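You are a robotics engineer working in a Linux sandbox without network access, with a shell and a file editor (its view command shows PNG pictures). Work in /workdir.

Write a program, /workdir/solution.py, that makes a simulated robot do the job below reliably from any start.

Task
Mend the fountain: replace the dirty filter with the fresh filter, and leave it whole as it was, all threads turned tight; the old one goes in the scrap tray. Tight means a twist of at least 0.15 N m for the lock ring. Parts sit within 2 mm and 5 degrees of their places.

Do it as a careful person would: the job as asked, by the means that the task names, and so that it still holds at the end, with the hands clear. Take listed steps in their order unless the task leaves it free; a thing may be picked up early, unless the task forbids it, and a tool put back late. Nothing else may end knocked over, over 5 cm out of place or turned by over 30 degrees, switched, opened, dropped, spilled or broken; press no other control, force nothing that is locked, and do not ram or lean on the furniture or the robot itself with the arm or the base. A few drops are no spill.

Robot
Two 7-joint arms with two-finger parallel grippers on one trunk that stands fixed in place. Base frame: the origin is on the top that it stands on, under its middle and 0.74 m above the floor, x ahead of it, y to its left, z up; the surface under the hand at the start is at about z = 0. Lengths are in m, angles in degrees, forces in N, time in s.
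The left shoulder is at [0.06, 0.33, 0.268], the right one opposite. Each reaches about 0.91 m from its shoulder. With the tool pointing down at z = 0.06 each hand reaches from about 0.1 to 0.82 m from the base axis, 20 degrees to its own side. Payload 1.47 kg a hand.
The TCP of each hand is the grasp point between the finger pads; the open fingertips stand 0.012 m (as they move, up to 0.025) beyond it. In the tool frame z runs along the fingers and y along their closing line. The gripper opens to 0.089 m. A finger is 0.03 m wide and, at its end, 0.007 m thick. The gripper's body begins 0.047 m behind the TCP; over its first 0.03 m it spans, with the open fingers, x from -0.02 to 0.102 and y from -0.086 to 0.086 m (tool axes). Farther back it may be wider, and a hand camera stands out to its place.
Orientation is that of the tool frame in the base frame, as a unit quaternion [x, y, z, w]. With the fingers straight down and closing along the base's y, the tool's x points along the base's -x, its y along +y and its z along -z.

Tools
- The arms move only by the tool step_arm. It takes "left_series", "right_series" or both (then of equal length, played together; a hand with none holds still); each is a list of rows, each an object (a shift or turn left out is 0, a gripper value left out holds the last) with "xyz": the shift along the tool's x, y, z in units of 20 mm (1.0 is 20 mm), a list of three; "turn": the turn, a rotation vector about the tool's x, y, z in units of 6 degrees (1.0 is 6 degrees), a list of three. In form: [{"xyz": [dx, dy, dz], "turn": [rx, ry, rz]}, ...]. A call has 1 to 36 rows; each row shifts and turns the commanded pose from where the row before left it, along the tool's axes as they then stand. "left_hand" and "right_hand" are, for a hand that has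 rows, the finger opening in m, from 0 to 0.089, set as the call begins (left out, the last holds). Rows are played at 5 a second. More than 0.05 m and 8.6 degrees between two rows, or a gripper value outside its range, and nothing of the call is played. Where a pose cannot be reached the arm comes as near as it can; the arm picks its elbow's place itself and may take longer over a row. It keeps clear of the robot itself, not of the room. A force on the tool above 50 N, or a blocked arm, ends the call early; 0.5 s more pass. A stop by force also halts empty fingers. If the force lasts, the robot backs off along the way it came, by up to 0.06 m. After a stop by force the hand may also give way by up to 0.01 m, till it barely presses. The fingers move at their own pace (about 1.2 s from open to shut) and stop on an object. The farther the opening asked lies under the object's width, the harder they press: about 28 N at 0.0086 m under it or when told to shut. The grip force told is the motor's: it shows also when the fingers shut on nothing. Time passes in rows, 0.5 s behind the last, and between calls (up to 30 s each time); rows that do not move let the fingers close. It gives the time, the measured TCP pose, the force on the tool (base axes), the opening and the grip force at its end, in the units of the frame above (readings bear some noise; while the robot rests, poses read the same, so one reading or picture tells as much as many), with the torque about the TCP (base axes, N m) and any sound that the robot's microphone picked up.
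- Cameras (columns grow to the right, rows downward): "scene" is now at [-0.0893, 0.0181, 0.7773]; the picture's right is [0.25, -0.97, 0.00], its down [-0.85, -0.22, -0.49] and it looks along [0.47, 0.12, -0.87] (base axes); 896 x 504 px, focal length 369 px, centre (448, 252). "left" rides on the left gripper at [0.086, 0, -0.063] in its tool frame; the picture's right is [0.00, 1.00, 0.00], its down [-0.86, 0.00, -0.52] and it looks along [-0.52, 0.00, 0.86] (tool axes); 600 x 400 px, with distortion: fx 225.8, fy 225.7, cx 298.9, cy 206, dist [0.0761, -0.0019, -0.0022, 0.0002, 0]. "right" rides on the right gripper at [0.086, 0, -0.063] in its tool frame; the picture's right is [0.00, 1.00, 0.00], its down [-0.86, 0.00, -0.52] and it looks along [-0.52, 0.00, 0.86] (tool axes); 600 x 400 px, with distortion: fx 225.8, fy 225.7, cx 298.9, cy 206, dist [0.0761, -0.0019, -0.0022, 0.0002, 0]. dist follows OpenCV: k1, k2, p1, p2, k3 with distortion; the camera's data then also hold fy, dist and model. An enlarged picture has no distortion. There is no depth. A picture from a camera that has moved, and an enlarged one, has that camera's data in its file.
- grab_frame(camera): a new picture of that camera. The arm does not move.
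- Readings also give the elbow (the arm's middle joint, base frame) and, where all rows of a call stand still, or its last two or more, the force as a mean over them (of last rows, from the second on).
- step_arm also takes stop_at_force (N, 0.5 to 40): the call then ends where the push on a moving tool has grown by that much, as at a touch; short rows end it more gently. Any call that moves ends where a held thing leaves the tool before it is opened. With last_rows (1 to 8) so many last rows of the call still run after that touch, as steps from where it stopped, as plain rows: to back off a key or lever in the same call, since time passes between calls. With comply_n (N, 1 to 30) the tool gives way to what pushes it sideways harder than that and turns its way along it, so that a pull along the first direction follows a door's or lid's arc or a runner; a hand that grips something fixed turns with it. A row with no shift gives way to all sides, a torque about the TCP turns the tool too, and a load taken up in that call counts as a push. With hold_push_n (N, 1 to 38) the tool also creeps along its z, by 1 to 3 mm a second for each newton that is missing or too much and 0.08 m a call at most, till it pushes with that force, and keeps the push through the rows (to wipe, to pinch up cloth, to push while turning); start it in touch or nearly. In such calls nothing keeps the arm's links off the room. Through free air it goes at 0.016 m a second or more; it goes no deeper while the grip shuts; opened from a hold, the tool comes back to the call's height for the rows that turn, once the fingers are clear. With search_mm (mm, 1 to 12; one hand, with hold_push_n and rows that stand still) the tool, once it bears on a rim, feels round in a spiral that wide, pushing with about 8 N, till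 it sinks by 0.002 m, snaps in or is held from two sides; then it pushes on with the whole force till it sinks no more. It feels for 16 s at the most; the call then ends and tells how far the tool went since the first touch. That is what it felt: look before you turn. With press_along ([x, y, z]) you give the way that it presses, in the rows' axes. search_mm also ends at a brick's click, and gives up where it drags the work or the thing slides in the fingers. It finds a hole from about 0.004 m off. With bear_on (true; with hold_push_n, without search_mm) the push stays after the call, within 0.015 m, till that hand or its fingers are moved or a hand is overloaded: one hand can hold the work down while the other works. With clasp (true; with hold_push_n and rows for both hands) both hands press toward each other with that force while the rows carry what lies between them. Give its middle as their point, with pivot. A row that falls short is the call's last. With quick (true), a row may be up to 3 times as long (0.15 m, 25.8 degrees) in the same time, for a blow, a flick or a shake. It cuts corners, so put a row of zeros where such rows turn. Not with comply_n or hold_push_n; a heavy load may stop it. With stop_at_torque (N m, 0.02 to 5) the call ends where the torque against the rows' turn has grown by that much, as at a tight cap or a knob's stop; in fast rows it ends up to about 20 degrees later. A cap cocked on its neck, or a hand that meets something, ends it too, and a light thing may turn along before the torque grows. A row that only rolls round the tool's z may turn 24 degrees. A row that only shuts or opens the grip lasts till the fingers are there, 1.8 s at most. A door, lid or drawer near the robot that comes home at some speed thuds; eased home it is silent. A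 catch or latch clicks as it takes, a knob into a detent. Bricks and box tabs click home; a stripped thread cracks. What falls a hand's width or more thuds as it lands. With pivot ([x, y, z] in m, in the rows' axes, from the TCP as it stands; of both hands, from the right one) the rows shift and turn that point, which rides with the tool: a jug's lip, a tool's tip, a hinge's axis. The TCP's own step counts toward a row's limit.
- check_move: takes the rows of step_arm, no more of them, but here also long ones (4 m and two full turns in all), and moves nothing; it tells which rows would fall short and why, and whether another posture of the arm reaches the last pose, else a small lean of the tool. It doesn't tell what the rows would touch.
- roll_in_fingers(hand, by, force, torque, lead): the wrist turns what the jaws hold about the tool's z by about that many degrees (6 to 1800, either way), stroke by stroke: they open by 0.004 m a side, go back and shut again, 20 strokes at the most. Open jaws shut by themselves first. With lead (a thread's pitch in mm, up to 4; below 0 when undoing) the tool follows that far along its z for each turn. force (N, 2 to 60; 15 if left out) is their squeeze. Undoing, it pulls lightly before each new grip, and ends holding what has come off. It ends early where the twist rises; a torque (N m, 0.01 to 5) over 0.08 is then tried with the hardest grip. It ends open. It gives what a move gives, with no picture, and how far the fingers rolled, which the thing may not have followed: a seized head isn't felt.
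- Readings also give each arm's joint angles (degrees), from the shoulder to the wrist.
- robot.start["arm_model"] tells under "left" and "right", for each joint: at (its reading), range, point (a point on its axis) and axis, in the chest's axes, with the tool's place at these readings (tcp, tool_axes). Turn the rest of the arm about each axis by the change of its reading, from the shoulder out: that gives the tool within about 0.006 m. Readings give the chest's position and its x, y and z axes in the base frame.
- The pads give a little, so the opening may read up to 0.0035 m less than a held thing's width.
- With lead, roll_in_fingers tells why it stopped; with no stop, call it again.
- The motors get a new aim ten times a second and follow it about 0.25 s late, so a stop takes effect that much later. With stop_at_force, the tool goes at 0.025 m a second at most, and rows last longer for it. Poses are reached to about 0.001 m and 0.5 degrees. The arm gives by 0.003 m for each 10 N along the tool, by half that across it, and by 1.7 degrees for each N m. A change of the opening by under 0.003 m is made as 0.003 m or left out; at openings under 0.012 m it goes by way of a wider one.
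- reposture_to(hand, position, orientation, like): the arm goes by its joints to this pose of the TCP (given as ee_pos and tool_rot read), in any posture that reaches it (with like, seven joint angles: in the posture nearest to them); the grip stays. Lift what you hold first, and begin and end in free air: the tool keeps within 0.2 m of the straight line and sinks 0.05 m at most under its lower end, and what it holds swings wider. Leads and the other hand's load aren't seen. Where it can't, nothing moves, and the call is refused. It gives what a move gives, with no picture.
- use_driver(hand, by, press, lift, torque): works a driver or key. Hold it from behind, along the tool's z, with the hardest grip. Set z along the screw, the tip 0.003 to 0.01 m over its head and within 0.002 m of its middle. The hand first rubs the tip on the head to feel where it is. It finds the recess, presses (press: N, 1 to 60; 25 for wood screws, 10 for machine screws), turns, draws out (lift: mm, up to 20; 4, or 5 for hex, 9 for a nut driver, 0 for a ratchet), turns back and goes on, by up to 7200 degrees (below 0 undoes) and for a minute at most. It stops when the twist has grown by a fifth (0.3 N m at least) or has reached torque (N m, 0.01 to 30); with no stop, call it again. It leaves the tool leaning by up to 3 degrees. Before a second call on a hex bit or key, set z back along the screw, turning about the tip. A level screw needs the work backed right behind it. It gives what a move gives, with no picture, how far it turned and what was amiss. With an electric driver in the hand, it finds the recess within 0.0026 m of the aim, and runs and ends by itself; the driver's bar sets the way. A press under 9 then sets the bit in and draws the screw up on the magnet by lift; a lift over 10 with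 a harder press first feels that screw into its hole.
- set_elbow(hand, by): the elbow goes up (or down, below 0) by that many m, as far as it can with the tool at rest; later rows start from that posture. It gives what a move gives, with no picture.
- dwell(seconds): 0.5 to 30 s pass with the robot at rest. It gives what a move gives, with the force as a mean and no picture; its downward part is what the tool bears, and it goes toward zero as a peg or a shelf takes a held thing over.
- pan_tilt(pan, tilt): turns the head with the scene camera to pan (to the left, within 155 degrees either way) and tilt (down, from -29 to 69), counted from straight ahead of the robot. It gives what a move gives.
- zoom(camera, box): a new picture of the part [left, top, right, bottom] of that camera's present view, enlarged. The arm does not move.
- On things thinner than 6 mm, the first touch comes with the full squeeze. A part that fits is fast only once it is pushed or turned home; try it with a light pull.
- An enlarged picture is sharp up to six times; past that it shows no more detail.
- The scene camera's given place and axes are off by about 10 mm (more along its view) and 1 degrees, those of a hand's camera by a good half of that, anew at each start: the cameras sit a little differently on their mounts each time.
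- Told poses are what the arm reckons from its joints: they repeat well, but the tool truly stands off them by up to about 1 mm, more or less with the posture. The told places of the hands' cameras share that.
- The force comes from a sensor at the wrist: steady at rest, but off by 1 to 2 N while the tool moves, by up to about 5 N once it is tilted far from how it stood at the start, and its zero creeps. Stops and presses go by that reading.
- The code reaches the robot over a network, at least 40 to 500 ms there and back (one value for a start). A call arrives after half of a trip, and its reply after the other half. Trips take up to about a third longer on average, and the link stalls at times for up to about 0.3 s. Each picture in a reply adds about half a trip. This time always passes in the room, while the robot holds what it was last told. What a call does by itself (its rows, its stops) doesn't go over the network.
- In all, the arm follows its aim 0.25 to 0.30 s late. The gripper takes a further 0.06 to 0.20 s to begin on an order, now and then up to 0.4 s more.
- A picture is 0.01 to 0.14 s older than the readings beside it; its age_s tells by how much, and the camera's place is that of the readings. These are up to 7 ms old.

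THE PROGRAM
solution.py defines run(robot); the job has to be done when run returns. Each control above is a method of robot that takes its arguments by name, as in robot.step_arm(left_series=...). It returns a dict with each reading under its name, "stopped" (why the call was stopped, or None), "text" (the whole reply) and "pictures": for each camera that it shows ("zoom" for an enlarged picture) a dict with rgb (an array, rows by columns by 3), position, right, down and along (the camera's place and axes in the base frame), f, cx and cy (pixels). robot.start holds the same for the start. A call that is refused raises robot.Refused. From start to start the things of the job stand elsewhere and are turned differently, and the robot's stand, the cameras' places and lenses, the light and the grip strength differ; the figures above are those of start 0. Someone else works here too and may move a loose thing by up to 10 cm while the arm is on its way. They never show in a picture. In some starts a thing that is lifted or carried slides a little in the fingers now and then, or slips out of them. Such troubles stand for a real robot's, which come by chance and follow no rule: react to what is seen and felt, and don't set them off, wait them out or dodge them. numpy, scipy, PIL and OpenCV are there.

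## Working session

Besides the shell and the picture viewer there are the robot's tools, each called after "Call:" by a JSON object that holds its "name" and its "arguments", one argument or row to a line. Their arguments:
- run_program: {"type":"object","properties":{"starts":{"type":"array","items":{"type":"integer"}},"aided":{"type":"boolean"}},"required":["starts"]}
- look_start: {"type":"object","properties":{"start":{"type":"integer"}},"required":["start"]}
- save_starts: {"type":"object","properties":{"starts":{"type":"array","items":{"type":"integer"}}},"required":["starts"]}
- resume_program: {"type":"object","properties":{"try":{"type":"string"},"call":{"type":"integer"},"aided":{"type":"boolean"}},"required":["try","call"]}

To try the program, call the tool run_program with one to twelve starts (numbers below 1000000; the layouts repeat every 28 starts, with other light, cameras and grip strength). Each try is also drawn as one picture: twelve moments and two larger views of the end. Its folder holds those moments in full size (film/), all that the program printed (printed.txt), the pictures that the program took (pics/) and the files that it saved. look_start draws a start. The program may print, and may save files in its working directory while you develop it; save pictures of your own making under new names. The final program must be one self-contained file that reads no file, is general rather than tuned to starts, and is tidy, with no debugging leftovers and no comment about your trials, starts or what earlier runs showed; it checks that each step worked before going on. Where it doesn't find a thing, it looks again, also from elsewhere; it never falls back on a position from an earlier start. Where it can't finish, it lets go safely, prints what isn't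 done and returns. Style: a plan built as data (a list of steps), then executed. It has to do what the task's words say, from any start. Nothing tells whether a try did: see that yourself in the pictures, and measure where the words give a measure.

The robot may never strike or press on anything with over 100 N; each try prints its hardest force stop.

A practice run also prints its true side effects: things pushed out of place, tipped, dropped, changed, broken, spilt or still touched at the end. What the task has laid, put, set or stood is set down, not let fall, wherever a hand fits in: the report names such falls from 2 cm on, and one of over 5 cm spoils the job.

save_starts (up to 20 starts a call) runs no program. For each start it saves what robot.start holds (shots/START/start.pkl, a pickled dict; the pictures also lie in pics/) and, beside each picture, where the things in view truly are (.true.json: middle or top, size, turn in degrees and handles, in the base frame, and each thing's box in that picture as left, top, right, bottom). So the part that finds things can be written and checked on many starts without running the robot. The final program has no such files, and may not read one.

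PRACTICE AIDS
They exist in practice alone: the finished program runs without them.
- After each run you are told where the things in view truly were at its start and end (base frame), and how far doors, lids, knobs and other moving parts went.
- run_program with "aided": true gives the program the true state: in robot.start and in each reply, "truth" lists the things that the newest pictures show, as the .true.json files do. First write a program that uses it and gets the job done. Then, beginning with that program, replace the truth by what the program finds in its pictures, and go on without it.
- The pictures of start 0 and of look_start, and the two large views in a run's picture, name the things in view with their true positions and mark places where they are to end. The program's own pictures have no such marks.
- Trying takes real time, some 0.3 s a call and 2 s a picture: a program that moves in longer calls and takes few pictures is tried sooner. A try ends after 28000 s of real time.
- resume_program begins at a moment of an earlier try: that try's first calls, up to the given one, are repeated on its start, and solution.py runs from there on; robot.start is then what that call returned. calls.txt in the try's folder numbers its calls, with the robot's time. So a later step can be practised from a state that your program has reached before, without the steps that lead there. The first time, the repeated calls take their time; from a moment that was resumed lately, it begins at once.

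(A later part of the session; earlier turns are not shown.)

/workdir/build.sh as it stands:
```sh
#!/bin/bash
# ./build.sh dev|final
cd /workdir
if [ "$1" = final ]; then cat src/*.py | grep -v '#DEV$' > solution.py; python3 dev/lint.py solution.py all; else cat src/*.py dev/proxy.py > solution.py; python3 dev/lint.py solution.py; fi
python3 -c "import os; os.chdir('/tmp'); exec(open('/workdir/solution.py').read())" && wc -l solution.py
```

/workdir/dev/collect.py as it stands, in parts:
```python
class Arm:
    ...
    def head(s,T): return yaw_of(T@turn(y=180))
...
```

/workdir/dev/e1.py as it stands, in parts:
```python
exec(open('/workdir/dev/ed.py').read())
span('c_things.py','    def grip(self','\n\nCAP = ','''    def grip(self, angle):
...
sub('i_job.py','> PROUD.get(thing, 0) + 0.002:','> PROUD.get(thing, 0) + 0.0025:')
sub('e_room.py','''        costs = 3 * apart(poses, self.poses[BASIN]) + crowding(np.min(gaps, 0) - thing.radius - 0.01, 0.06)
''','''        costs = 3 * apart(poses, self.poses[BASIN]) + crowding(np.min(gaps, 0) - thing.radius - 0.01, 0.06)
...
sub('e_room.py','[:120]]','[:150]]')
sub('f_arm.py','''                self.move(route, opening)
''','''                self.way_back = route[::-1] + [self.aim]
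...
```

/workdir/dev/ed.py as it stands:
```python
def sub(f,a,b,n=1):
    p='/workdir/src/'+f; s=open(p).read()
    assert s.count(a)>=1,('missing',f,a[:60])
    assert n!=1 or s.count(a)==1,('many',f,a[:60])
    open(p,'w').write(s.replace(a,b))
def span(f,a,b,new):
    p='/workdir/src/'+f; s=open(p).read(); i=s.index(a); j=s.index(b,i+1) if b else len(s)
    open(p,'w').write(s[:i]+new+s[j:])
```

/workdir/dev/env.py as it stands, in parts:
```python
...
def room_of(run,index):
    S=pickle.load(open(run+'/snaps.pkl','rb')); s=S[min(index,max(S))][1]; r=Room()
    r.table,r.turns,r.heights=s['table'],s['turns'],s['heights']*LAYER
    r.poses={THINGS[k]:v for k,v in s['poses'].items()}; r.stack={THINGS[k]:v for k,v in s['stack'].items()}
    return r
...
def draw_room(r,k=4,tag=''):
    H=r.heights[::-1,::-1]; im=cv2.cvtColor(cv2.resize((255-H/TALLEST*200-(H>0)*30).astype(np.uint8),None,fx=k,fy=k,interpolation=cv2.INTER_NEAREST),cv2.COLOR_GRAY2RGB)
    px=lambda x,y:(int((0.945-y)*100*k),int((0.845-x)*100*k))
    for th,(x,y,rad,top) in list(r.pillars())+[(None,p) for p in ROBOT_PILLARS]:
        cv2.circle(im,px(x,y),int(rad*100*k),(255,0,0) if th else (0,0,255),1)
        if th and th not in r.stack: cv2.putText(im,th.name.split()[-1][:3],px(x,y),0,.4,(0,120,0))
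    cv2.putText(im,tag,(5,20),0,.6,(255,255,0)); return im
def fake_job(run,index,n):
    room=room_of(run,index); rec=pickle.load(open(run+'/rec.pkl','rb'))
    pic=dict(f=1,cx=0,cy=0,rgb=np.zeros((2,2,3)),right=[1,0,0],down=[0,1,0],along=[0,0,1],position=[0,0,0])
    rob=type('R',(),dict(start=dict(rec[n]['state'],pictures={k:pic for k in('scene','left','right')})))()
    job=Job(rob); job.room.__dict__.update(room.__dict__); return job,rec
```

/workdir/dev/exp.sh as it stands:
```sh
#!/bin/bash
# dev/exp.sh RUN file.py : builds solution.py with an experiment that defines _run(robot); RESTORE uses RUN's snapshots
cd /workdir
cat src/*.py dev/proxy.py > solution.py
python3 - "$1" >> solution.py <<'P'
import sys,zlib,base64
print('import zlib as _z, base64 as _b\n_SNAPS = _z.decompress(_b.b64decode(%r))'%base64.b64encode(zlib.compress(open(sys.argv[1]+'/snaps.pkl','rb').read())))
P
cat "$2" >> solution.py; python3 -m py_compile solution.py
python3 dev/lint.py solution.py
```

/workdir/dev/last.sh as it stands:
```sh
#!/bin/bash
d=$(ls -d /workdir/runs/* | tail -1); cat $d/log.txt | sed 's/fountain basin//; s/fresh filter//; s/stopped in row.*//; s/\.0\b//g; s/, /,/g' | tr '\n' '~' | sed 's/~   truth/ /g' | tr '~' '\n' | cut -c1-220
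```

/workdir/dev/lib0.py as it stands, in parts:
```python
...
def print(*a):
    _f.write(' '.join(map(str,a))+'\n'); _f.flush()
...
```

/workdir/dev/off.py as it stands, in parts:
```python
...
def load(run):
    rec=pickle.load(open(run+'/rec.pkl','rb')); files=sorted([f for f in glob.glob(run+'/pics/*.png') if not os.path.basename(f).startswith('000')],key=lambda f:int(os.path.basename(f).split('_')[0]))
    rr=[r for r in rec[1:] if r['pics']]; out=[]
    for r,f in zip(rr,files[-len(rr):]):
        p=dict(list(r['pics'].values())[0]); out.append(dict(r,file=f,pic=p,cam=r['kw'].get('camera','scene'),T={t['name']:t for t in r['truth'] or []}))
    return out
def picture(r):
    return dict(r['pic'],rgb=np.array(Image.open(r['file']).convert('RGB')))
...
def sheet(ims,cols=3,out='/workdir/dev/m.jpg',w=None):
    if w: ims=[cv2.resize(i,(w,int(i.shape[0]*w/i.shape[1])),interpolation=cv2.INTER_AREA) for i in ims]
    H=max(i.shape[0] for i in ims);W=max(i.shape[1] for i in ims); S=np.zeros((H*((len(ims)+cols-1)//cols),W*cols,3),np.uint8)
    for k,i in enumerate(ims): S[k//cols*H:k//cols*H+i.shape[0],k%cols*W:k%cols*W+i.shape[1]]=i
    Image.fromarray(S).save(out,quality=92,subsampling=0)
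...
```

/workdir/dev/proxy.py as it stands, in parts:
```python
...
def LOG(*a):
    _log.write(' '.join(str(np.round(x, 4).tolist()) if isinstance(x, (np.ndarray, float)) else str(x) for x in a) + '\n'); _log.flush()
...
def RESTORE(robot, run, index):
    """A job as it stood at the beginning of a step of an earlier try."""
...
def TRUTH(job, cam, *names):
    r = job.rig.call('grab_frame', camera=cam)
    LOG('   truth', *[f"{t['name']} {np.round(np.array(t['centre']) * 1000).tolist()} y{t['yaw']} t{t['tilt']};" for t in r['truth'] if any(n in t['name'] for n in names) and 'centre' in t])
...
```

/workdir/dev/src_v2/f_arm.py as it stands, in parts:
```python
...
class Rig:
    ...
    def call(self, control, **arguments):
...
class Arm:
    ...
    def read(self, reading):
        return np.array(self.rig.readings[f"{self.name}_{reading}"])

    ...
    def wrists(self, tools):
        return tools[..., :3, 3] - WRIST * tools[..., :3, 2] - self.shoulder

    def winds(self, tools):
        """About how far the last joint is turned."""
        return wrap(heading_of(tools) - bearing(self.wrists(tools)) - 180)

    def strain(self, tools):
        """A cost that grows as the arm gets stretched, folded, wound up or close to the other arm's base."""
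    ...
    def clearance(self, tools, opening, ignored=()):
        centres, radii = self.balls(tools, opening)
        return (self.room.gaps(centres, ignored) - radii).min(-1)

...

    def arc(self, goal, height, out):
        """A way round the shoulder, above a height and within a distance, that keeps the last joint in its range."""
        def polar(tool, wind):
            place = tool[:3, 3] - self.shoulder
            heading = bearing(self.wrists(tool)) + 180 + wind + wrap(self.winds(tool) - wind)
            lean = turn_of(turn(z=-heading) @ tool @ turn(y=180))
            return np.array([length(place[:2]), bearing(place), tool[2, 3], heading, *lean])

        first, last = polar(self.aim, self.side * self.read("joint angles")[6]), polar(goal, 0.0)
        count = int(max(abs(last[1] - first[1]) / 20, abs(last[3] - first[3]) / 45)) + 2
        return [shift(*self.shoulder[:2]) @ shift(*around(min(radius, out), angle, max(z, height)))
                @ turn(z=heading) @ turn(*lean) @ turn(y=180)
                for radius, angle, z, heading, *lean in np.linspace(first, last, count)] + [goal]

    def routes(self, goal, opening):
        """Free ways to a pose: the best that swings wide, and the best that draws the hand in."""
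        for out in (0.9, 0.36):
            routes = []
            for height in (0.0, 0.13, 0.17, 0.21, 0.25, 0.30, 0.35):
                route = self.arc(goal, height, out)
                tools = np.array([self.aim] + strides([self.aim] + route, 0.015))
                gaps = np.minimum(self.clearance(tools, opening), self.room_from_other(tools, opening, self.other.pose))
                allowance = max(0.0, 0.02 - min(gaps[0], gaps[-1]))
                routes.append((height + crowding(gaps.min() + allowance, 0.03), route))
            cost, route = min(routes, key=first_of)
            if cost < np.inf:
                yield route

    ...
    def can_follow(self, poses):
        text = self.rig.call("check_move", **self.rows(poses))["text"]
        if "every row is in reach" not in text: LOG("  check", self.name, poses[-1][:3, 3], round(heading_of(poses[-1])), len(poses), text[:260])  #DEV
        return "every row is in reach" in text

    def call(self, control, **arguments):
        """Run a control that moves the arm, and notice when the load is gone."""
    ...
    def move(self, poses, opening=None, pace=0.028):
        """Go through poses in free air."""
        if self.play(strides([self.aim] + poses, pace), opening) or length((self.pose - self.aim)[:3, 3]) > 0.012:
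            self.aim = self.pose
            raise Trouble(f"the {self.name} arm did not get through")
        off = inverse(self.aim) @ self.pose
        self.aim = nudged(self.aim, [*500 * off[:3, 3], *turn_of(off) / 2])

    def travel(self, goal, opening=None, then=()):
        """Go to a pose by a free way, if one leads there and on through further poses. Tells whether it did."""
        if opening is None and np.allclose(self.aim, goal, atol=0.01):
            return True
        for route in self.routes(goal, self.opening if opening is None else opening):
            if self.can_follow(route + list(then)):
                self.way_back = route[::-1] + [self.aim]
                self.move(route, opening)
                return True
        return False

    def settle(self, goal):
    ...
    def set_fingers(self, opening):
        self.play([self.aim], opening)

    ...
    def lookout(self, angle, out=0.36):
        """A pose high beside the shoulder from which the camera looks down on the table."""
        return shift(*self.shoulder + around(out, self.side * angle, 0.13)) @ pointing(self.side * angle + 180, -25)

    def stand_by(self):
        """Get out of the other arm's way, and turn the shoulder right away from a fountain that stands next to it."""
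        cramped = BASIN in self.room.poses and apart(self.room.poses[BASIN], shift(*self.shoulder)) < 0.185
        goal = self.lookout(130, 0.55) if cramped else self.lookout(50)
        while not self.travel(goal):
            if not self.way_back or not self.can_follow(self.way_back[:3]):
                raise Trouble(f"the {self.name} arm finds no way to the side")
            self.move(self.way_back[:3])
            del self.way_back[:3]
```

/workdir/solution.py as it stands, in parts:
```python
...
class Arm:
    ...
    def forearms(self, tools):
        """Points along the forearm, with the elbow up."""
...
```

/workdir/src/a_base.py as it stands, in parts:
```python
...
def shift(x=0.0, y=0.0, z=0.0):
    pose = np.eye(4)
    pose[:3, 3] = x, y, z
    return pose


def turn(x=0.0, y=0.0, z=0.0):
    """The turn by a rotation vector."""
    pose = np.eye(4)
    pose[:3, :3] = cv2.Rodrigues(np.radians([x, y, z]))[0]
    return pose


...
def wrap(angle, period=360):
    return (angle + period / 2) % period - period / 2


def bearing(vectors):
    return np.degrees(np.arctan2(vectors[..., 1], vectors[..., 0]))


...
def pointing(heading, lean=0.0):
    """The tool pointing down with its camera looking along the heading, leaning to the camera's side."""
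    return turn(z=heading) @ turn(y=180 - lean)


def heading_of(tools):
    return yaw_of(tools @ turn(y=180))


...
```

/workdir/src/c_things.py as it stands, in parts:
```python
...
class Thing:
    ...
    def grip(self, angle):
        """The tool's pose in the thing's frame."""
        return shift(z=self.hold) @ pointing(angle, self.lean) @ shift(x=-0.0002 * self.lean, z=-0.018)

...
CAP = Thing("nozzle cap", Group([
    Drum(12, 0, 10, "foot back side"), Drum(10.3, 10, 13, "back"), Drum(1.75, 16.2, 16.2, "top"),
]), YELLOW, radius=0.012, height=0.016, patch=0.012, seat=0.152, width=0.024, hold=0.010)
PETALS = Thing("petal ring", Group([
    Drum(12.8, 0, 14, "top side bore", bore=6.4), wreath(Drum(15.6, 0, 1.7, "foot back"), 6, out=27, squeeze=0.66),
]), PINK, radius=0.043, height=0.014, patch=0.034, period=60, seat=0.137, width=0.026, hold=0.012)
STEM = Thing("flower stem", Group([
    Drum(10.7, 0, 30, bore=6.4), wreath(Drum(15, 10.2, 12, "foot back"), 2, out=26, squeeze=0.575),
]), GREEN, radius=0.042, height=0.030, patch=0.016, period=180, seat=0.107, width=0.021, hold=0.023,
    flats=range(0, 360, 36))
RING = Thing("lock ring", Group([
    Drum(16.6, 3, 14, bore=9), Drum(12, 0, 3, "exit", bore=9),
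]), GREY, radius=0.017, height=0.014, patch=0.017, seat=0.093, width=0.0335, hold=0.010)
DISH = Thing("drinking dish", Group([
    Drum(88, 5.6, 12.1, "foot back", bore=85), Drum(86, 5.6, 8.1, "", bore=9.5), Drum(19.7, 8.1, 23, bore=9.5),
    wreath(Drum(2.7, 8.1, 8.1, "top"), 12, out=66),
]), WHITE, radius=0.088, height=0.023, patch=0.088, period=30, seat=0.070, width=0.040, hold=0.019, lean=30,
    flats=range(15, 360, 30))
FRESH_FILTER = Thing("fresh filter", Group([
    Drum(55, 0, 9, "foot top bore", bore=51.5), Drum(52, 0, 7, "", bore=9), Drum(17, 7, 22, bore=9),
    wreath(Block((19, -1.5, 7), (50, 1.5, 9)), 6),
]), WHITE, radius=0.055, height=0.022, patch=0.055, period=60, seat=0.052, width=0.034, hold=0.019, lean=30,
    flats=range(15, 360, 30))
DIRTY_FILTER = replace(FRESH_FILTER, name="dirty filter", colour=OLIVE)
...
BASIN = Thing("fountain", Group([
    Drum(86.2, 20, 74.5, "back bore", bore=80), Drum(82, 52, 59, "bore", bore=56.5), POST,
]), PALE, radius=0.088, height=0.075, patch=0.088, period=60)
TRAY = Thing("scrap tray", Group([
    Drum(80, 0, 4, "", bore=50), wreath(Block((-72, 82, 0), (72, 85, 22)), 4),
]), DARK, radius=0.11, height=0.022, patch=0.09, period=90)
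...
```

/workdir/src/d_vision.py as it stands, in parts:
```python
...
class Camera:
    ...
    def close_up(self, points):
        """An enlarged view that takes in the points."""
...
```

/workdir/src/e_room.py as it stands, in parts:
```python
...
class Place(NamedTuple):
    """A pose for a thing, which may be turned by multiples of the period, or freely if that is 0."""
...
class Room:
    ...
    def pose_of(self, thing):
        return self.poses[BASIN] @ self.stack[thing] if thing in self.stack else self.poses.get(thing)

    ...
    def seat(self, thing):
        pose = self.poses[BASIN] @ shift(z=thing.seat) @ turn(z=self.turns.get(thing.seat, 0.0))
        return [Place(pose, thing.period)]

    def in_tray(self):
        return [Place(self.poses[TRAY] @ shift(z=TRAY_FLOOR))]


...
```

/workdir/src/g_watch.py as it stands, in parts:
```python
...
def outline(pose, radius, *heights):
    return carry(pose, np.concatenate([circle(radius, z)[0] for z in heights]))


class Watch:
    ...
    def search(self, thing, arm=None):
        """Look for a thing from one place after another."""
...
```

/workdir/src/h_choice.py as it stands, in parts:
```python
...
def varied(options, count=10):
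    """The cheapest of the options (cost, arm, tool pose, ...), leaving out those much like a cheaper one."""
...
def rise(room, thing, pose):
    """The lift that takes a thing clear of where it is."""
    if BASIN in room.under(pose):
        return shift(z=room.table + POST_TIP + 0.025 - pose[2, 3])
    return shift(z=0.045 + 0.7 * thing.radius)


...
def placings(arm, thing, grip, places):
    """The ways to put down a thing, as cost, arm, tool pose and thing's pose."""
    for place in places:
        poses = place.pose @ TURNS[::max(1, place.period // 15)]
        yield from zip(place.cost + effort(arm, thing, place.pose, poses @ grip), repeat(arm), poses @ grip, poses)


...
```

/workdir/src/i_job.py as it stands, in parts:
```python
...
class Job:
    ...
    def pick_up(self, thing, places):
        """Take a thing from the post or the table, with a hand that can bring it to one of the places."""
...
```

```bash
cd /workdir && python3 dev/rec.py runs/035_start10 263 280 | cut -c1-200; python3 dev/rec.py runs/035_start14 313 316 | cut -c1-200; cat > /tmp/t.py <<'P'
exec(open('/workdir/dev/env.py').read())
np.set_printoptions(precision=3,suppress=True,linewidth=200)
rec=pickle.load(open('runs/035_start14/rec.pkl','rb')); print(rec[315]['text'][-330:], rec[315]['state']['right_joint angles'], rec[315]['state']['right_elbow'], rec[315]['state']['left_elbow'])
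st=pickle.load(open('shots/10/start.pkl','rb')); m=st['arm_model']['right']; print([j['range'] for j in m['joints']] if 'joints' in m else m.keys())
job,rec=fake_job('runs/035_start10',10,265); room=job.room; arm=job.arms[1]
print([rec[n]['state']['right_joint angles'] for n in (265,279)]); print([rec[n]['text'][-300:] for n in range(275,278)])
P=room.pose_of(DIRTY_FILTER); arm.load=DIRTY_FILTER; arm.grip=DIRTY_FILTER.grip(15); room.stack.pop(DIRTY_FILTER)
O=list(placings(arm,arm.load,arm.grip,room.in_tray()))
for c,_,t,p in O[::2]: print(round(float(c),1),round(heading_of(t)),arm.strain(t).round(1),arm.clearance(t,.056,[arm.load,TRAY]).round(3),arm.clearance(shift(z=.08)@t,.056,[arm.load,TRAY]).round(3))
sheet([draw_room(room,4)],1)
P
python3 /tmp/t.py
```

```text
263 step_ r series=1 p 182.5,-494.7,88.6 z -0.33,0.37,-0.87 yaw 131.7 F 0.2,0.2,1.2 T -0.09,-0.05,-0.02 w55.9  
264 step_ r series=1 hand=0.0 p 182.6,-494.9,88.9 z -0.33,0.37,-0.87 yaw 131.9 F 0.2,-0.8,2.0 T -0.06,-0.04,-0.03 w32.9  
265 step_ r series=30 force=11.0 p 182.4,-494.7,222.0 z -0.33,0.37,-0.87 yaw 131.7 F 0.2,0.3,0.6 T -0.09,-0.04,-0.01 w32.9  
266 grab_ l
267 grab_ r
268 step_ r series=5 p 182.6,-494.4,250.2 z -0.33,0.37,-0.87 yaw 131.7 F 0.4,0.5,0.6 T -0.12,-0.01,0.01 w32.9  
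269 grab_ l
270 grab_ r
271 grab_ l
272 grab_ r
273 grab_ l
274 grab_ r
276 step_ r series=36 p -151.9,-377.5,300.0 z 0.25,-0.43,-0.87 yaw -59.8 F -0.6,-1.8,-1.4 T 0.16,-0.12,0.09 w32.9  
277 step_ r series=7 p -152.0,-377.6,286.3 z 0.25,-0.43,-0.87 yaw -59.8 F -0.4,-1.5,-1.6 T 0.12,-0.09,0.07 w32.9  
313 roll_ r by=120 lead=2 torque=0.25 p 199.3,166.3,117.0 z -0.00,0.00,-1.00 yaw -27.9 F 0.0,-0.1,0.3 T -0.02,-0.04,-0.02 w49.2 t at the wrist rose to the torque asked for 
314 step_ r series=1 hand=0.056 p 199.3,166.3,117.0 z -0.00,0.00,-1.00 yaw -27.9 F 0.0,-0.1,0.4 T -0.02,-0.04,-0.02 w55.1  
315 step_ r series=8 p 199.0,166.2,131.1 z -0.00,0.00,-1.00 yaw -27.9 F 0.1,0.3,0.1 T -0.08,-0.02,-0.02 w55.1  
316 grab_ l
t hand out of reach, approached as far as the arm can: row 2 (row 2: the arm would meet the other arm; short by 0.009 m and 0.0 degrees)
right joints allow a turn about the tool's z of: [0.0, -90.0]
chest position: [-0.0, 0.0001, 0.2681]
chest axes: [[1.0, 0.0, 0.0], [0.0, 1.0, 0.0], [0.0, 0.0, 1.0]]
head pan, tilt: [19.2, 64.9] [-48.5, -30.3, 115.9, 113.3, 33.0, 56.9, -100.6] [-0.016, -0.1729, 0.509] [-0.0949, 0.2648, 0.5139]
dict_keys(['at', 'range', 'point', 'axis', 'slides', 'tcp', 'tool_axes'])
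[[-30.1, -27.3, -18.9, 141.7, -6.7, 94.4, 4.8], [27.9, -115.6, 31.4, 124.4, -3.1, 166.6, -108.2]]
['every row is in reach', "_joint angles: [22.9, -115.6, 28.7, 123.0, -10.4, 165.4, -118.8]\nright_elbow: [-0.212, -0.4169, 0.1831]\nright joints allow a turn about the tool's z of: [270.0, -80.0]\nchest position: [-0.0, -0.0002, 0.268]\nchest axes: [[1.0, 0.0, 0.0], [0.0, 1.0, 0.0], [0.0, 0.0, 1.0]]\nhead pan, tilt: [-51.2, 63.8]", "far as the arm can: row 1 (row 1: the arm would meet the robot's body; short by 0.012 m and 0.0 degrees)\nright joints allow a turn about the tool's z of: [0.0, -220.0]\nchest position: [-0.0, -0.0002, 0.268]\nchest axes: [[1.0, 0.0, 0.0], [0.0, 1.0, 0.0], [0.0, 0.0, 1.0]]\nhead pan, tilt: [-51.2, 63.8]"]
0.8 47 0.8 0.047 0.059
inf 77 3.8 -0.003 0.029
inf 107 inf -0.034 -0.013
inf 137 inf -0.045 -0.043
inf 167 7.1 -0.021 0.004
inf -162 1.7 -0.018 -0.003
inf -132 0.3 -0.062 -0.062
inf -102 0.1 -0.047 -0.047
inf -72 0.0 -0.035 0.001
inf -42 0.0 -0.028 0.004
0.9 -12 0.0 0.019 0.035
0.1 17 0.1 0.047 0.059
```

View /workdir/dev/m.jpg

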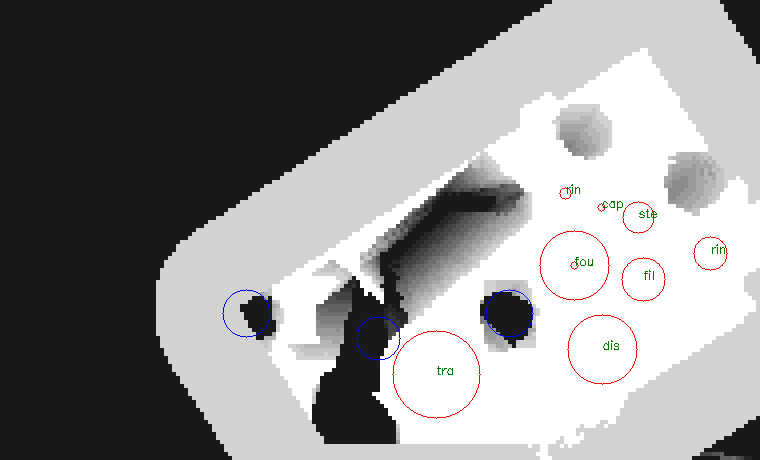

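```bash
cd /workdir && cat > dev/post.py <<'P'
import pickle,glob,sys,numpy as np
for run in sys.argv[1:]:
    rec=pickle.load(open(run+'/rec.pkl','rb')); out=[]
    for h,s in(('left',1),('right',-1)):
        J=np.array([r['state'][h+'_joint angles'] for r in rec]); E=np.array([r['state'][h+'_elbow'] for r in rec])
        out.append(f"j1 {J[:,0].min():.0f}..{J[:,0].max():.0f} j2 {J[:,1].min():.0f} |j3| {np.percentile(abs(J[:,2]),90):.0f}/{abs(J[:,2]).max():.0f} elbow {E[:,2].min():.2f}@{E[:,2].argmin()}")
    print(run[5:],' | '.join(out), 'failed checks', sum(r['name']=='check_move' and 'every row' not in r['text'] for r in rec))
P
python3 dev/post.py runs/035* runs/033_start41 runs/033_start3; python3 - <<'P'
import pickle,numpy as np
st=pickle.load(open('shots/10/start.pkl','rb'))
for h in('left','right'):
  m=st['arm_model'][h]; print(m['range']); print(m['at']); print(np.round(m['axis'],2).tolist())
rec=pickle.load(open('runs/035_start14/rec.pkl','rb'))
for r in rec[255:316]:
    if r['name'] in('step_arm','roll_in_fingers') and r['n']%3==0: print(r['n'],r['name'][:4],r['state']['right_joint angles'],r['state']['right_elbow'])
print(rec[315]['state']['left_joint angles'])
P
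```

```text
035_start10 j1 -65..45 j2 -50 |j3| 12/27 elbow 0.49@116 | j1 -89..28 j2 -116 |j3| 25/77 elbow 0.18@277 failed checks 3
035_start14 j1 -51..67 j2 -73 |j3| 28/48 elbow 0.40@43 | j1 -156..50 j2 -49 |j3| 135/145 elbow 0.43@186 failed checks 18
035_start15 j1 -52..61 j2 -57 |j3| 29/35 elbow 0.47@46 | j1 -62..52 j2 -48 |j3| 33/89 elbow 0.50@23 failed checks 0
035_start16 j1 -58..41 j2 -64 |j3| 31/50 elbow 0.43@43 | j1 -59..43 j2 -49 |j3| 22/54 elbow 0.50@23 failed checks 0
035_start17 j1 -54..59 j2 -66 |j3| 28/55 elbow 0.43@46 | j1 -144..50 j2 -51 |j3| 118/145 elbow 0.40@373 failed checks 0
035_start18 j1 -55..58 j2 -50 |j3| 31/95 elbow 0.49@9 | j1 -80..46 j2 -53 |j3| 95/128 elbow 0.43@87 failed checks 0
035_start19 j1 -73..48 j2 -62 |j3| 34/49 elbow 0.45@46 | j1 -87..18 j2 -53 |j3| 49/91 elbow 0.46@234 failed checks 0
035_start22 j1 -64..48 j2 -87 |j3| 32/50 elbow 0.33@47 | j1 -68..36 j2 -47 |j3| 69/112 elbow 0.37@255 failed checks 0
035_start32 j1 -68..55 j2 -51 |j3| 28/57 elbow 0.42@117 | j1 -63..40 j2 -67 |j3| 31/47 elbow 0.43@62 failed checks 0
035_start38 j1 -66..41 j2 -50 |j3| 12/26 elbow 0.49@86 | j1 -95..14 j2 -68 |j3| 43/76 elbow 0.42@40 failed checks 0
033_start41 j1 -29..130 j2 -58 |j3| 33/64 elbow 0.46@172 | j1 -53..112 j2 -97 |j3| 61/108 elbow 0.24@127 failed checks 0
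033_start3 j1 -54..75 j2 -75 |j3| 28/42 elbow 0.39@40 | j1 -47..161 j2 -48 |j3| 62/90 elbow 0.50@4 failed checks 2
[[-175.0, 175.0], [-116.0, 118.0], [-175.0, 175.0], [-3.0, 181.0], [-175.0, 175.0], [-95.0, 178.0], [-175.0, 175.0]]
[44.73, -5.37, 8.83, 95.36, 0.86, 90.0, -126.42]
[[0.0, 0.0, -1.0], [0.7, 0.71, 0.0], [0.07, -0.07, -1.0], [0.8, 0.59, 0.01], [-0.59, 0.8, 0.0], [0.8, 0.59, -0.0], [0.0, -0.0, 1.0]]
[[-175.0, 175.0], [-116.0, 118.0], [-175.0, 175.0], [-3.0, 181.0], [-175.0, 175.0], [-95.0, 178.0], [-175.0, 175.0]]
[-87.13, -15.35, -1.47, 117.07, -0.39, 78.19, 91.55]
[[0.0, 0.0, 1.0], [1.0, 0.05, 0.0], [-0.01, 0.26, 0.96], [1.0, 0.03, 0.01], [0.03, -0.98, -0.2], [1.0, 0.03, 0.0], [0.0, -0.0, -1.0]]
255 step [-32.8, -3.8, 48.7, 147.8, 5.1, 34.8, -48.8] [0.0941, -0.3051, 0.5629]
258 step [-35.9, -3.9, 51.9, 147.8, 5.5, 34.7, -49.0] [0.0939, -0.3041, 0.5631]
264 step [-46.8, -34.2, 113.4, 113.1, 37.5, 57.9, 6.6] [-0.029, -0.164, 0.499]
270 step [-41.5, -27.7, 105.3, 107.3, 29.1, 67.5, 11.3] [-0.0179, -0.1939, 0.521]
273 step [-47.2, -34.1, 113.8, 113.0, 37.3, 57.9, 5.7] [-0.0279, -0.1639, 0.4991]
276 roll [-52.2, -28.6, 121.0, 113.8, 30.1, 54.5, -49.4] [-0.0049, -0.173, 0.512]
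279 step [-52.2, -28.6, 121.0, 113.8, 30.1, 54.5, -49.4] [-0.0049, -0.173, 0.512]
282 step [-49.7, -31.3, 117.5, 113.4, 33.6, 56.0, -51.5] [-0.0159, -0.1679, 0.5061]
285 step [-47.2, -34.5, 113.7, 113.1, 38.0, 57.9, -54.5] [-0.029, -0.1629, 0.498]
288 roll [-45.5, -37.1, 111.2, 112.8, 40.8, 59.5, -56.2] [-0.0399, -0.1592, 0.4901]
291 step [-45.5, -37.1, 111.2, 112.8, 40.8, 59.5, -56.2] [-0.0399, -0.1592, 0.4901]
294 step [-45.2, -37.6, 110.6, 112.8, 41.5, 60.0, -56.7] [-0.0409, -0.1581, 0.489]
297 roll [-44.9, -38.2, 110.2, 112.9, 42.1, 60.0, -56.8] [-0.0438, -0.1569, 0.4869]
300 step [-44.3, -38.1, 109.8, 113.2, 41.9, 59.5, -57.0] [-0.045, -0.1589, 0.4879]
303 step [-44.7, -38.3, 109.9, 112.8, 42.2, 60.1, -57.5] [-0.044, -0.157, 0.487]
306 step [-45.0, -38.5, 109.9, 112.7, 42.8, 60.6, -57.5] [-0.044, -0.156, 0.4859]
309 roll [-44.7, -38.7, 109.7, 112.9, 43.0, 60.3, -57.6] [-0.0451, -0.156, 0.486]
312 step [-44.3, -38.9, 109.5, 113.1, 43.0, 59.8, -57.4] [-0.047, -0.1571, 0.4852]
315 step [-48.5, -30.3, 115.9, 113.3, 33.0, 56.9, -100.6] [-0.016, -0.1729, 0.509]
[-27.1, -44.1, -14.6, 133.1, -16.0, 65.7, 13.6]
```

```bash
cd /workdir && cat > /tmp/e.py <<'P'
exec(open('dev/ed.py').read())
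sub('f_arm.py','''    def arc(self, goal, height, out):''','''    def arc(self, goal, height, out, long_way):''')
sub('f_arm.py','''            heading = bearing(self.wrists(tool)) + 180 + wind + wrap(self.winds(tool) - wind)
''','''            swing = bearing(place) + wrap(bearing(self.wrists(tool)) - bearing(place))
            heading = swing + 180 + wind + wrap(self.winds(tool) - wind)
''')
sub('f_arm.py','''        count = int(max(abs(last[1]''','''        if (abs(last[1] - first[1]) > 180) != long_way:
            last[[1, 3]] -= 360 * np.sign(last[1] - first[1])
        count = int(max(abs(last[1]''')
sub('f_arm.py','''the best that swings wide, and the best that draws the hand in."""
        for out in (0.9, 0.36):''','''the best that swings wide, that draws the hand in, and that goes the long way round."""
        for long_way, out in product((False, True), (0.9, 0.36)):''')
sub('f_arm.py','self.arc(goal, height, out)','self.arc(goal, height, out, long_way)')
P
python3 /tmp/e.py; cat > dev/x.py <<'P'
def _run(robot):
    job = RESTORE(robot, None, 10); room = job.room; _, arm = job.arms
    P = room.pose_of(DIRTY_FILTER); arm.load = DIRTY_FILTER; arm.grip = DIRTY_FILTER.grip(15); room.stack.pop(DIRTY_FILTER)
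    J = lambda tag: LOG(tag, arm.read('joint angles').round(), arm.read('elbow').round(2), arm.forearms(arm.pose)[0].round(2), arm.pose[:3, 3].round(2), job.rig.readings['time'])
    for _, tool, pose in varied(placings(arm, arm.load, arm.grip, room.in_tray())):
        for route in arm.routes(rise(room, arm.load, pose) @ tool, arm.opening):
            LOG('route', len(route), route[1][2, 3], heading_of(tool), arm.can_follow(route))
        break
    J('start')
    for k in range(0, len(route), 2):
        try: arm.move(route[k:k + 2])
        except Trouble: LOG(job.rig.readings['text'][-400:-150])
        J('moved'); arm.call('set_elbow', hand=arm.name, by=0.2); J('  elbow')
P
dev/exp.sh runs/035_start10 dev/x.py
```

```text
(no output)
```

Call:
{"name": "resume_program", "arguments": {
  "try": "runs/035_start10",
  "call": 265,
  "aided": true
}}

```text
start 10: the program ran to its end; ended at 690 s after 14 calls; force stops 0; side effects: ff dirty is still touched; picture: runs/036_start10/film.png
truly, at the start (base frame, m): fountain basin middle [0.158, -0.599, 0.093], turned -93.0 degrees; drinking dish middle [0.158, -0.598, 0.094], turned -93.0 degrees; fresh filter middle [0.145, -0.658, 0.01], turned -47.0 degrees; flower stem middle [0.16, -0.589, 0.134], turned -93.0 degrees; petal ring middle [0.161, -0.584, 0.155], turned -92.0 degrees; lock ring middle [0.159, -0.594, 0.112], turned -93.0 degrees; nozzle cap middle [0.162, -0.582, 0.171], turned -93.0 degrees; scrap top [-0.092, -0.14, 0.003], turned -57.0 degrees; fountain leaflet middle [0.255, -0.176, 0.131], turned -49.0 degrees; clay flowerpot middle [0.119, 0.114, 0.062], turned -57.0 degrees; steel cat dish middle [0.387, -0.783, 0.02], turned -57.0 degrees
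truly, at the end (base frame, m): fountain basin middle [0.18, -0.492, 0.079], turned -93.0 degrees; drinking dish middle [-0.03, -0.56, 0.01], turned -135.0 degrees; fresh filter middle [0.146, -0.662, 0.01], turned -45.0 degrees; petal ring middle [0.21, -0.83, 0.006], turned -120.0 degrees; dirty filter middle [-0.093, -0.146, 0.094], turned 137.0 degrees; scrap top [-0.092, -0.14, 0.003], turned -57.0 degrees; scrap tray middle [-0.092, -0.14, 0.01], turned -57.0 degrees; clay flowerpot middle [0.119, 0.114, 0.062], turned -57.0 degrees; fountain leaflet middle [0.255, -0.176, 0.131], turned -49.0 degrees
```

```bash
cd /workdir && dev/last.sh
```

```text
route 11 0.25 2.5006 True
route 11 0.25 2.5006 True
start [-30,-27,-19,142,-7,94,5] [-0.03,-0.3,0.55] [0.01,-0.27,0.56] [0.18,-0.49,0.22] 667.3
moved [-38,-30,-26,137,-10,100,6] [-0.04,-0.28,0.55] [0.03,-0.25,0.55] [0.12,-0.53,0.25] 670.3
  elbow [-48,-28,-18,137,-8,99,2] [-0.01,-0.27,0.55] [0.03,-0.25,0.55] [0.12,-0.53,0.25] 671.7
moved [-64,-31,-34,136,-16,101,3] [-0.02,-0.24,0.54] [0.08,-0.26,0.56] [-0.02,-0.53,0.25] 673.9
  elbow [-72,-29,-28,136,-14,100,-0] [0.01,-0.24,0.55] [0.08,-0.26,0.56] [-0.02,-0.53,0.25] 675.3
moved [-89,-36,-42,136,-23,104,2] [0.02,-0.19,0.53] [0.12,-0.28,0.56] [-0.14,-0.44,0.25] 677.4
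  elbow [-132,-26,-7,137,-12,97,-16] [0.11,-0.27,0.55] [0.12,-0.28,0.56] [-0.14,-0.44,0.25] 679.3
moved [-149,-28,-22,137,-20,98,-16] [0.13,-0.26,0.55] [0.14,-0.32,0.56] [-0.17,-0.29,0.25] 681.5
  elbow [-171,-26,-4,138,-14,95,-23] [0.14,-0.31,0.55] [0.14,-0.32,0.56] [-0.17,-0.29,0.25] 683.1
moved [-157,-39,-44,136,-32,105,-9] [0.19,-0.24,0.52] [0.13,-0.37,0.55] [-0.1,-0.15,0.25] 685.2
  elbow [-167,-34,-37,137,-28,102,-14] [0.18,-0.27,0.53] [0.13,-0.37,0.55] [-0.1,-0.15,0.25] 686.6
moved [-152,-32,-60,150,-38,83,-6] [0.16,-0.23,0.53] [0.09,-0.35,0.56] [-0.1,-0.15,0.13] 688.5
  elbow [-174,-21,-40,151,-29,75,-16] [0.12,-0.29,0.56] [0.09,-0.35,0.56] [-0.1,-0.15,0.12] 690.1
real 20 cpu 1 {'check_move': [2,0.9],'step_arm': [6,11.1],'set_elbow': [6,7.7]}
```

```bash
cd /workdir && cat > /tmp/e.py <<'P'
exec(open('dev/ed.py').read())
sub('f_arm.py','''                self.move(route, opening)
                return True
        return False
''','''                for first in range(0, len(route), 4):
                    self.move(route[first:first + 4], opening)
                    self.raise_elbow()
                return True
        return False

    def raise_elbow(self):
        if self.read("elbow")[2] < self.forearms(self.pose)[0, 2] - 0.025:
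            self.call("set_elbow", hand=self.name, by=0.2)
''')
sub('f_arm.py','else self.lookout(50)','else self.lookout(55, 0.48)')
sub('e_room.py','''        pose = self.poses[BASIN] @ shift(z=thing.seat) @ turn(z=self.turns.get(thing.seat, 0.0))
        return [Place(pose, thing.period)]
''','''        """A part's place on the post, turned as it was at first and lined up with the dish's holes."""
        spin, holes = self.turns.get(thing.seat, 0.0), self.turns.get(DISH.seat, 0.0)
        spin -= wrap(spin - holes, DISH.period)
        return [Place(self.poses[BASIN] @ shift(z=thing.seat) @ turn(z=spin), thing.period)]
''')
P
python3 /tmp/e.py; ./build.sh dev; grep -l 'slipped\|left the\|leaves' runs/*/log.txt runs/*/printed.txt 2>/dev/null; python3 - <<'P'
import pickle,glob,re
n=0
for run in sorted(glob.glob('runs/0*')):
    try: rec=pickle.load(open(run+'/rec.pkl','rb'))
    except Exception: continue
    if len(rec)>150: n+=1
    for i,r in enumerate(rec):
        t=r.get('text') or ''; e=r.get('extra') or {}
        if 'thud' in str(e.get('heard')) or re.search('no longer|left the|slip|lost',str(e.get('stopped'))):
            print(run,r['n'],r['name'],r['kw'],{k:str(v)[:110] for k,v in e.items()})
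print(n)
P
grep -h '  load ' runs/0[23]*/log.txt | awk '{print}' | python3 -c "
import sys,re
for l in sys.stdin:
    v=[eval(x) for x in re.findall(r'\[.*?\]',l)]
    if len(v)==2 and (max(map(abs,v[0]))>2 or max(map(abs,v[1]))>3): print(l.strip())"
```

```text
1543 solution.py
runs/017_start1/log.txt
runs/020_start1/log.txt
runs/021_start20/log.txt
runs/021_start7/log.txt
runs/021_start20/printed.txt
runs/021_start7/printed.txt
runs/017_start1 224 step_arm {'right_series': 14} {'stopped': 'stopped in row 3 (right hand): the held thing left the tool; the commanded pose is now the measured one'}
runs/020_start1 50 step_arm {'right_series': 1, 'right_hand': 0.0} {'stopped': 'stopped in row 1 (right hand): the held thing left the tool; the commanded pose is now the measured one'}
runs/021_start20 131 step_arm {'left_series': 33} {'stopped': 'stopped in row 24 (left hand): the held thing left the tool; the commanded pose is now the measured one', 'heard': 'thud'}
runs/021_start7 141 step_arm {'left_series': 27, 'stop_at_force': 11.0} {'stopped': 'stopped in row 12 (left hand): the held thing left the tool; the commanded pose is now the measured one'}
37
load right fresh filter 0.59 0.45 [-1.0, -0.2, 2.3] [0.7, 0.4, -0.2]
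load right flower stem 0.73 0.29 [-0.1, 0.4, -3.6] [-0.0, 0.9, 0.9]
load left drinking dish 0.7 0.18 [4.3, -0.2, 5.1] [0.2, 1.2, -0.2]
load left flower stem 0.69 0.25 [-1.4, -0.4, -2.5] [0.1, 0.5, -1.0]
load left flower stem 0.83 0.18 [-1.0, -0.0, -2.4] [0.3, 1.0, -0.4]
load right drinking dish 0.43 0.32 [-2.6, 0.1, 0.5] [1.6, 0.5, 4.1]
load right nozzle cap 0.58 0.38 [1.8, -0.2, -4.0] [0.9, -23.1, 0.2]
load right nozzle cap 0.83 0.59 [-0.8, -0.2, 2.5] [-0.6, 15.4, -0.2]
load right fresh filter 0.19 0.05 [-3.3, -0.3, 5.0] [0.8, 16.8, -1.5]
load right fresh filter 0.22 0.02 [-10.4, -0.5, -9.7] [1.3, -1.6, -1.1]
load right fresh filter 0.29 0.14 [-3.0, -0.0, 2.0] [1.3, 21.3, -1.1]
load right fresh filter 0.36 0.16 [-2.1, 0.2, 1.0] [0.3, 20.8, -0.2]
load right fresh filter 0.42 0.19 [-1.8, -0.2, 1.8] [1.5, 24.0, -1.3]
load right fresh filter 0.46 0.31 [-5.2, 0.2, 5.3] [-0.7, -0.5, 1.0]
load right fresh filter 0.42 0.23 [7.8, 0.1, -8.0] [-0.2, -0.9, 0.2]
load right fresh filter 0.63 0.26 [-2.1, -0.1, 6.2] [-0.3, 0.8, 0.4]
load right fresh filter 0.64 0.27 [9.2, -0.0, -11.8] [-0.0, -0.2, 0.1]
load right fresh filter 0.7 0.11 [1.6, -1.1, -3.4] [-0.5, -7.7, -0.3]
load right fresh filter 0.63 0.41 [-1.0, 0.3, 1.0] [-0.0, -4.1, 0.1]
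load left lock ring 0.62 0.31 [6.7, 0.2, -7.1] [-0.3, 0.9, -0.0]
load right nozzle cap 0.74 0.09 [0.1, -0.0, -2.5] [0.1, -1.0, -0.0]
load right lock ring 0.66 0.02 [-2.7, 0.1, -2.7] [-0.2, -3.5, 0.0]
load right nozzle cap 0.79 0.14 [2.7, -0.0, -7.5] [0.2, -0.5, -0.0]
load right drinking dish 0.81 0.19 [2.4, -0.3, 4.0] [-0.1, 0.8, -0.0]
load right fresh filter 0.57 0.42 [-1.5, -0.3, 3.1] [0.1, 0.5, 0.5]
load right nozzle cap 0.79 0.36 [1.4, 0.0, -3.6] [0.2, -0.6, 0.0]
load right fresh filter 0.63 0.51 [-0.8, 0.1, 2.2] [-0.2, 0.7, -0.3]
load left lock ring 0.72 0.54 [-0.1, -0.0, 2.1] [-0.3, -0.6, -0.0]
load left lock ring 0.69 0.07 [-1.1, 0.1, -2.3] [-0.2, -1.3, -0.0]
load right nozzle cap 0.83 0.62 [1.9, -0.2, -3.6] [0.0, -5.1, 0.0]
load right fresh filter 0.64 0.25 [2.4, -0.1, 2.2] [-0.0, -1.0, -0.2]
load right nozzle cap 0.69 0.43 [0.2, -0.2, -2.1] [0.2, -0.7, -0.0]
load left petal ring 0.78 0.78 [-0.2, -0.3, 0.2] [-0.1, 0.2, 4.8]
load right nozzle cap 0.75 0.57 [1.3, 0.1, -2.5] [0.2, -0.7, -0.0]
load right petal ring 0.87 0.84 [0.4, -0.2, 0.5] [-0.2, -0.1, 4.2]
load right lock ring 0.47 0.39 [12.3, -0.4, 8.3] [0.1, 7.1, 0.0]
load right nozzle cap 0.79 0.67 [3.0, 0.6, -1.9] [0.3, -0.1, 0.0]
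```

```bash
cd /workdir && cp -r src dev/src_v3 && grep '10 put the dirty' runs/035_start15/log.txt; python3 dev/rec.py runs/021_start20 130 133 ring | cut -c1-260; cat > dev/x.py <<'P'
SEED = 1
def _run(robot):
    job = RESTORE(robot, None, 10); room = job.room; rng = np.random.default_rng(SEED)
    for thing in (CAP, RING, STEM, PETALS, FRESH_FILTER):
        pose = room.poses[thing]
        arm = job.pick_up(thing, [Place(pose)])
        lean = rng.uniform(10, 50) if thing.radius < 0.0425 else rng.uniform(10, 30)
        top = shift(z=0.2 - arm.aim[2, 3]) @ arm.aim
        arm.move([top, top @ turn(y=lean)]); arm.load = None
        arm.set_fingers(0.06); arm.move([top])
        TRUTH(job, arm.name, thing.name); t = PROXY.truth[thing.name]; LOG('was', pose[:3, 3], lean)
        P = shift(*t['centre'][:2], room.table)
        job.watch.head.close_up(outline(P, 0.06, 0, thing.height))
        if arm.travel(P @ shift(z=0.085) @ pointing(heading_of(top))): arm.camera.close_up(outline(P, 0.06, 0, thing.height))
        room.poses[thing] = P
P
dev/exp.sh runs/035_start15 dev/x.py
```

```text
[195] t=515.8 10 put the dirty filter in the scrap tray
131 step_ l series=33 p 361.1,-35.9,249.9 z -0.00,0.01,-1.00 yaw 166.1 F -0.2,0.3,-0.2 T -0.04,-0.02,0.00 w0.0 in row 24 : the held thing left the tool; thud
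132 grab_ l ring 390.0,790.0,1.0 y-15.0 t0 ring 247.0,34.0,9.0 y94.0 t146
133 grab_ r ring 390.0,790.0,1.0 y-15.0 t0 ring 227.0,39.0,2.0 y119.0 t177
```

Call:
{"name": "resume_program", "arguments": {
  "try": "runs/035_start15",
  "call": 195,
  "aided": true
}}

```text
start 15: the program crashed; ended at 608 s after 51 calls; force stops 0; side effects: ff stem on the floor; picture: runs/037_start15/film.png
truly, at the start (base frame, m): fountain basin middle [0.276, 0.12, 0.077], turned -128.0 degrees; drinking dish middle [0.276, 0.12, 0.078], turned -128.0 degrees; fresh filter middle [0.287, -0.188, 0.008], turned -94.0 degrees; flower stem middle [0.276, 0.12, 0.119], turned -128.0 degrees; petal ring middle [0.276, 0.12, 0.141], turned -128.0 degrees; lock ring middle [0.276, 0.12, 0.097], turned -128.0 degrees; nozzle cap middle [0.276, 0.12, 0.157], turned -128.0 degrees; scrap top [0.327, 0.368, 0.001], turned -99.0 degrees; fountain leaflet middle [0.551, 0.028, 0.13], turned -103.0 degrees; scrap tray middle [0.327, 0.368, 0.008], turned -99.0 degrees; clay flowerpot middle [0.44, 0.604, 0.05], turned -99.0 degrees
truly, at the end (base frame, m): fountain basin middle [0.276, 0.12, 0.077], turned -128.0 degrees; drinking dish middle [0.181, 0.58, 0.008], turned -45.0 degrees; fresh filter middle [0.287, -0.188, 0.008], turned -94.0 degrees; flower stem middle [0.59, -1.021, -0.733], turned 37.0 degrees; petal ring middle [0.18, -0.05, 0.004], turned -75.0 degrees; lock ring middle [0.761, 0.648, 0.004], turned 52.0 degrees; nozzle cap middle [0.429, -0.025, 0.006], turned -123.0 degrees; dirty filter middle [0.276, 0.12, 0.06], turned -128.0 degrees; scrap top [0.327, 0.368, 0.001], turned -99.0 degrees; steel cat dish middle [0.536, -0.332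, 0.018], turned -99.0 degrees; steel cat dish middle [0.258, -0.431, 0.018], turned -99.0 degrees; clay flowerpot middle [0.44, 0.604, 0.05], turned -99.0 degrees
Traceback (most recent call last):
  File "solution.py", line 646, in call
    reply = getattr(self.robot, control)(**arguments)
  File "solution.py", line 1500, in call
    try: r = getattr(s._r, name)(**kw)
             ~~~~~~~~~~~~~~~~~~~^^^^^^
Refused: row 19 goes too far

The above exception was the direct cause of the following exception:

Traceback (most recent call last):
  File "solution.py", line 1510, in run
    try: _run(PROXY)
         ~~~~^^^^^^^
  File "solution.py", line 1559, in _run
    if arm.travel(P @ shift(z=0.085) @ pointing(heading_of(top))): arm.camera.close_up(outline(P, 0.06, 0, thing.height))
       ~~~~~~~~~~^^^^^^^^^^^^^^^^^^^^^^^^^^^^^^^^^^^^^^^^^^^^^^^^
  File "solution.py", line 809, in travel
    if self.can_follow(route + list(then)):
       ~~~~~~~~~~~~~~~^^^^^^^^^^^^^^^^^^^^
  File "solution.py", line 770, in can_follow
    text = self.rig.call("check_move", **self.rows(poses))["text"]
           ~~~~~~~~~~~~~^^^^^^^^^^^^^^^^^^^^^^^^^^^^^^^^^^
  File "solution.py", line 648, in call
    raise Trouble(f"the robot refused {control}: {refusal}") from refusal
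<run_path>.Trouble: the robot refused check_move: row 19 goes too far
```

```bash
cd /workdir && grep -E '^   truth|^was|Error|Trouble' $(ls -d runs/* | tail -1)/log.txt; cat > dev/drops.py <<'P'
exec(open('/workdir/dev/env.py').read())
R=load(sorted(glob.glob('runs/*'))[-1]); Z=[r for r in R if r['name']=='zoom']
sheet([picture(Z[i+1])['rgb'] for i,r in enumerate(Z[:-1]) if r['cam']=='scene'],3,w=400)
P
python3 dev/drops.py
```

```text
   truth nozzle cap [429.0, -25.0, 6.0] y-123.0 t161;
was [0.2996, -0.0482, -0.0022] 30.4729
   truth lock ring [761.0, 648.0, 4.0] y52.0 t180;
was [0.5104, 0.4605, -0.0022] 48.0185
   truth flower stem [590.0, -1021.0, -733.0] y37.0 t90;
was [0.4808, -0.5006, -0.0022] 15.7664
    raise Trouble(f"the robot refused {control}: {refusal}") from refusal
<run_path>.Trouble: the robot refused check_move: row 19 goes too far
```

View /workdir/dev/m.jpg

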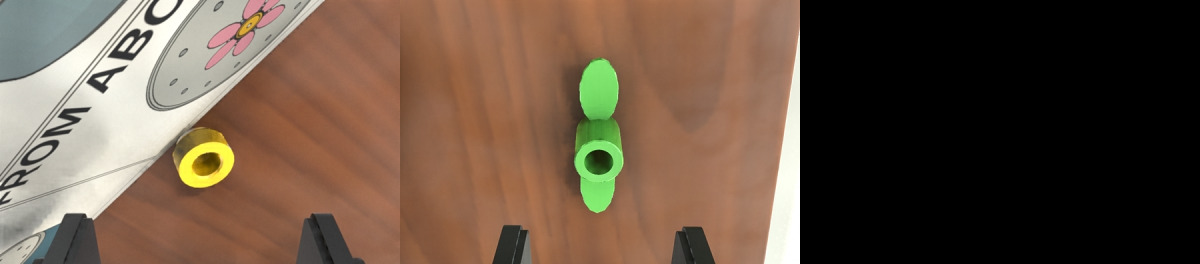

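```bash
cd /workdir && cat > /tmp/t.py <<'P'
exec(open('/workdir/dev/env.py').read())
ims=[draw_room(room_of(r,10),3,r[5:])[10:300] for r in sorted(glob.glob('runs/035*'))[1:9]]
sheet(ims,2)
P
python3 /tmp/t.py
```

```text
(no output)
```

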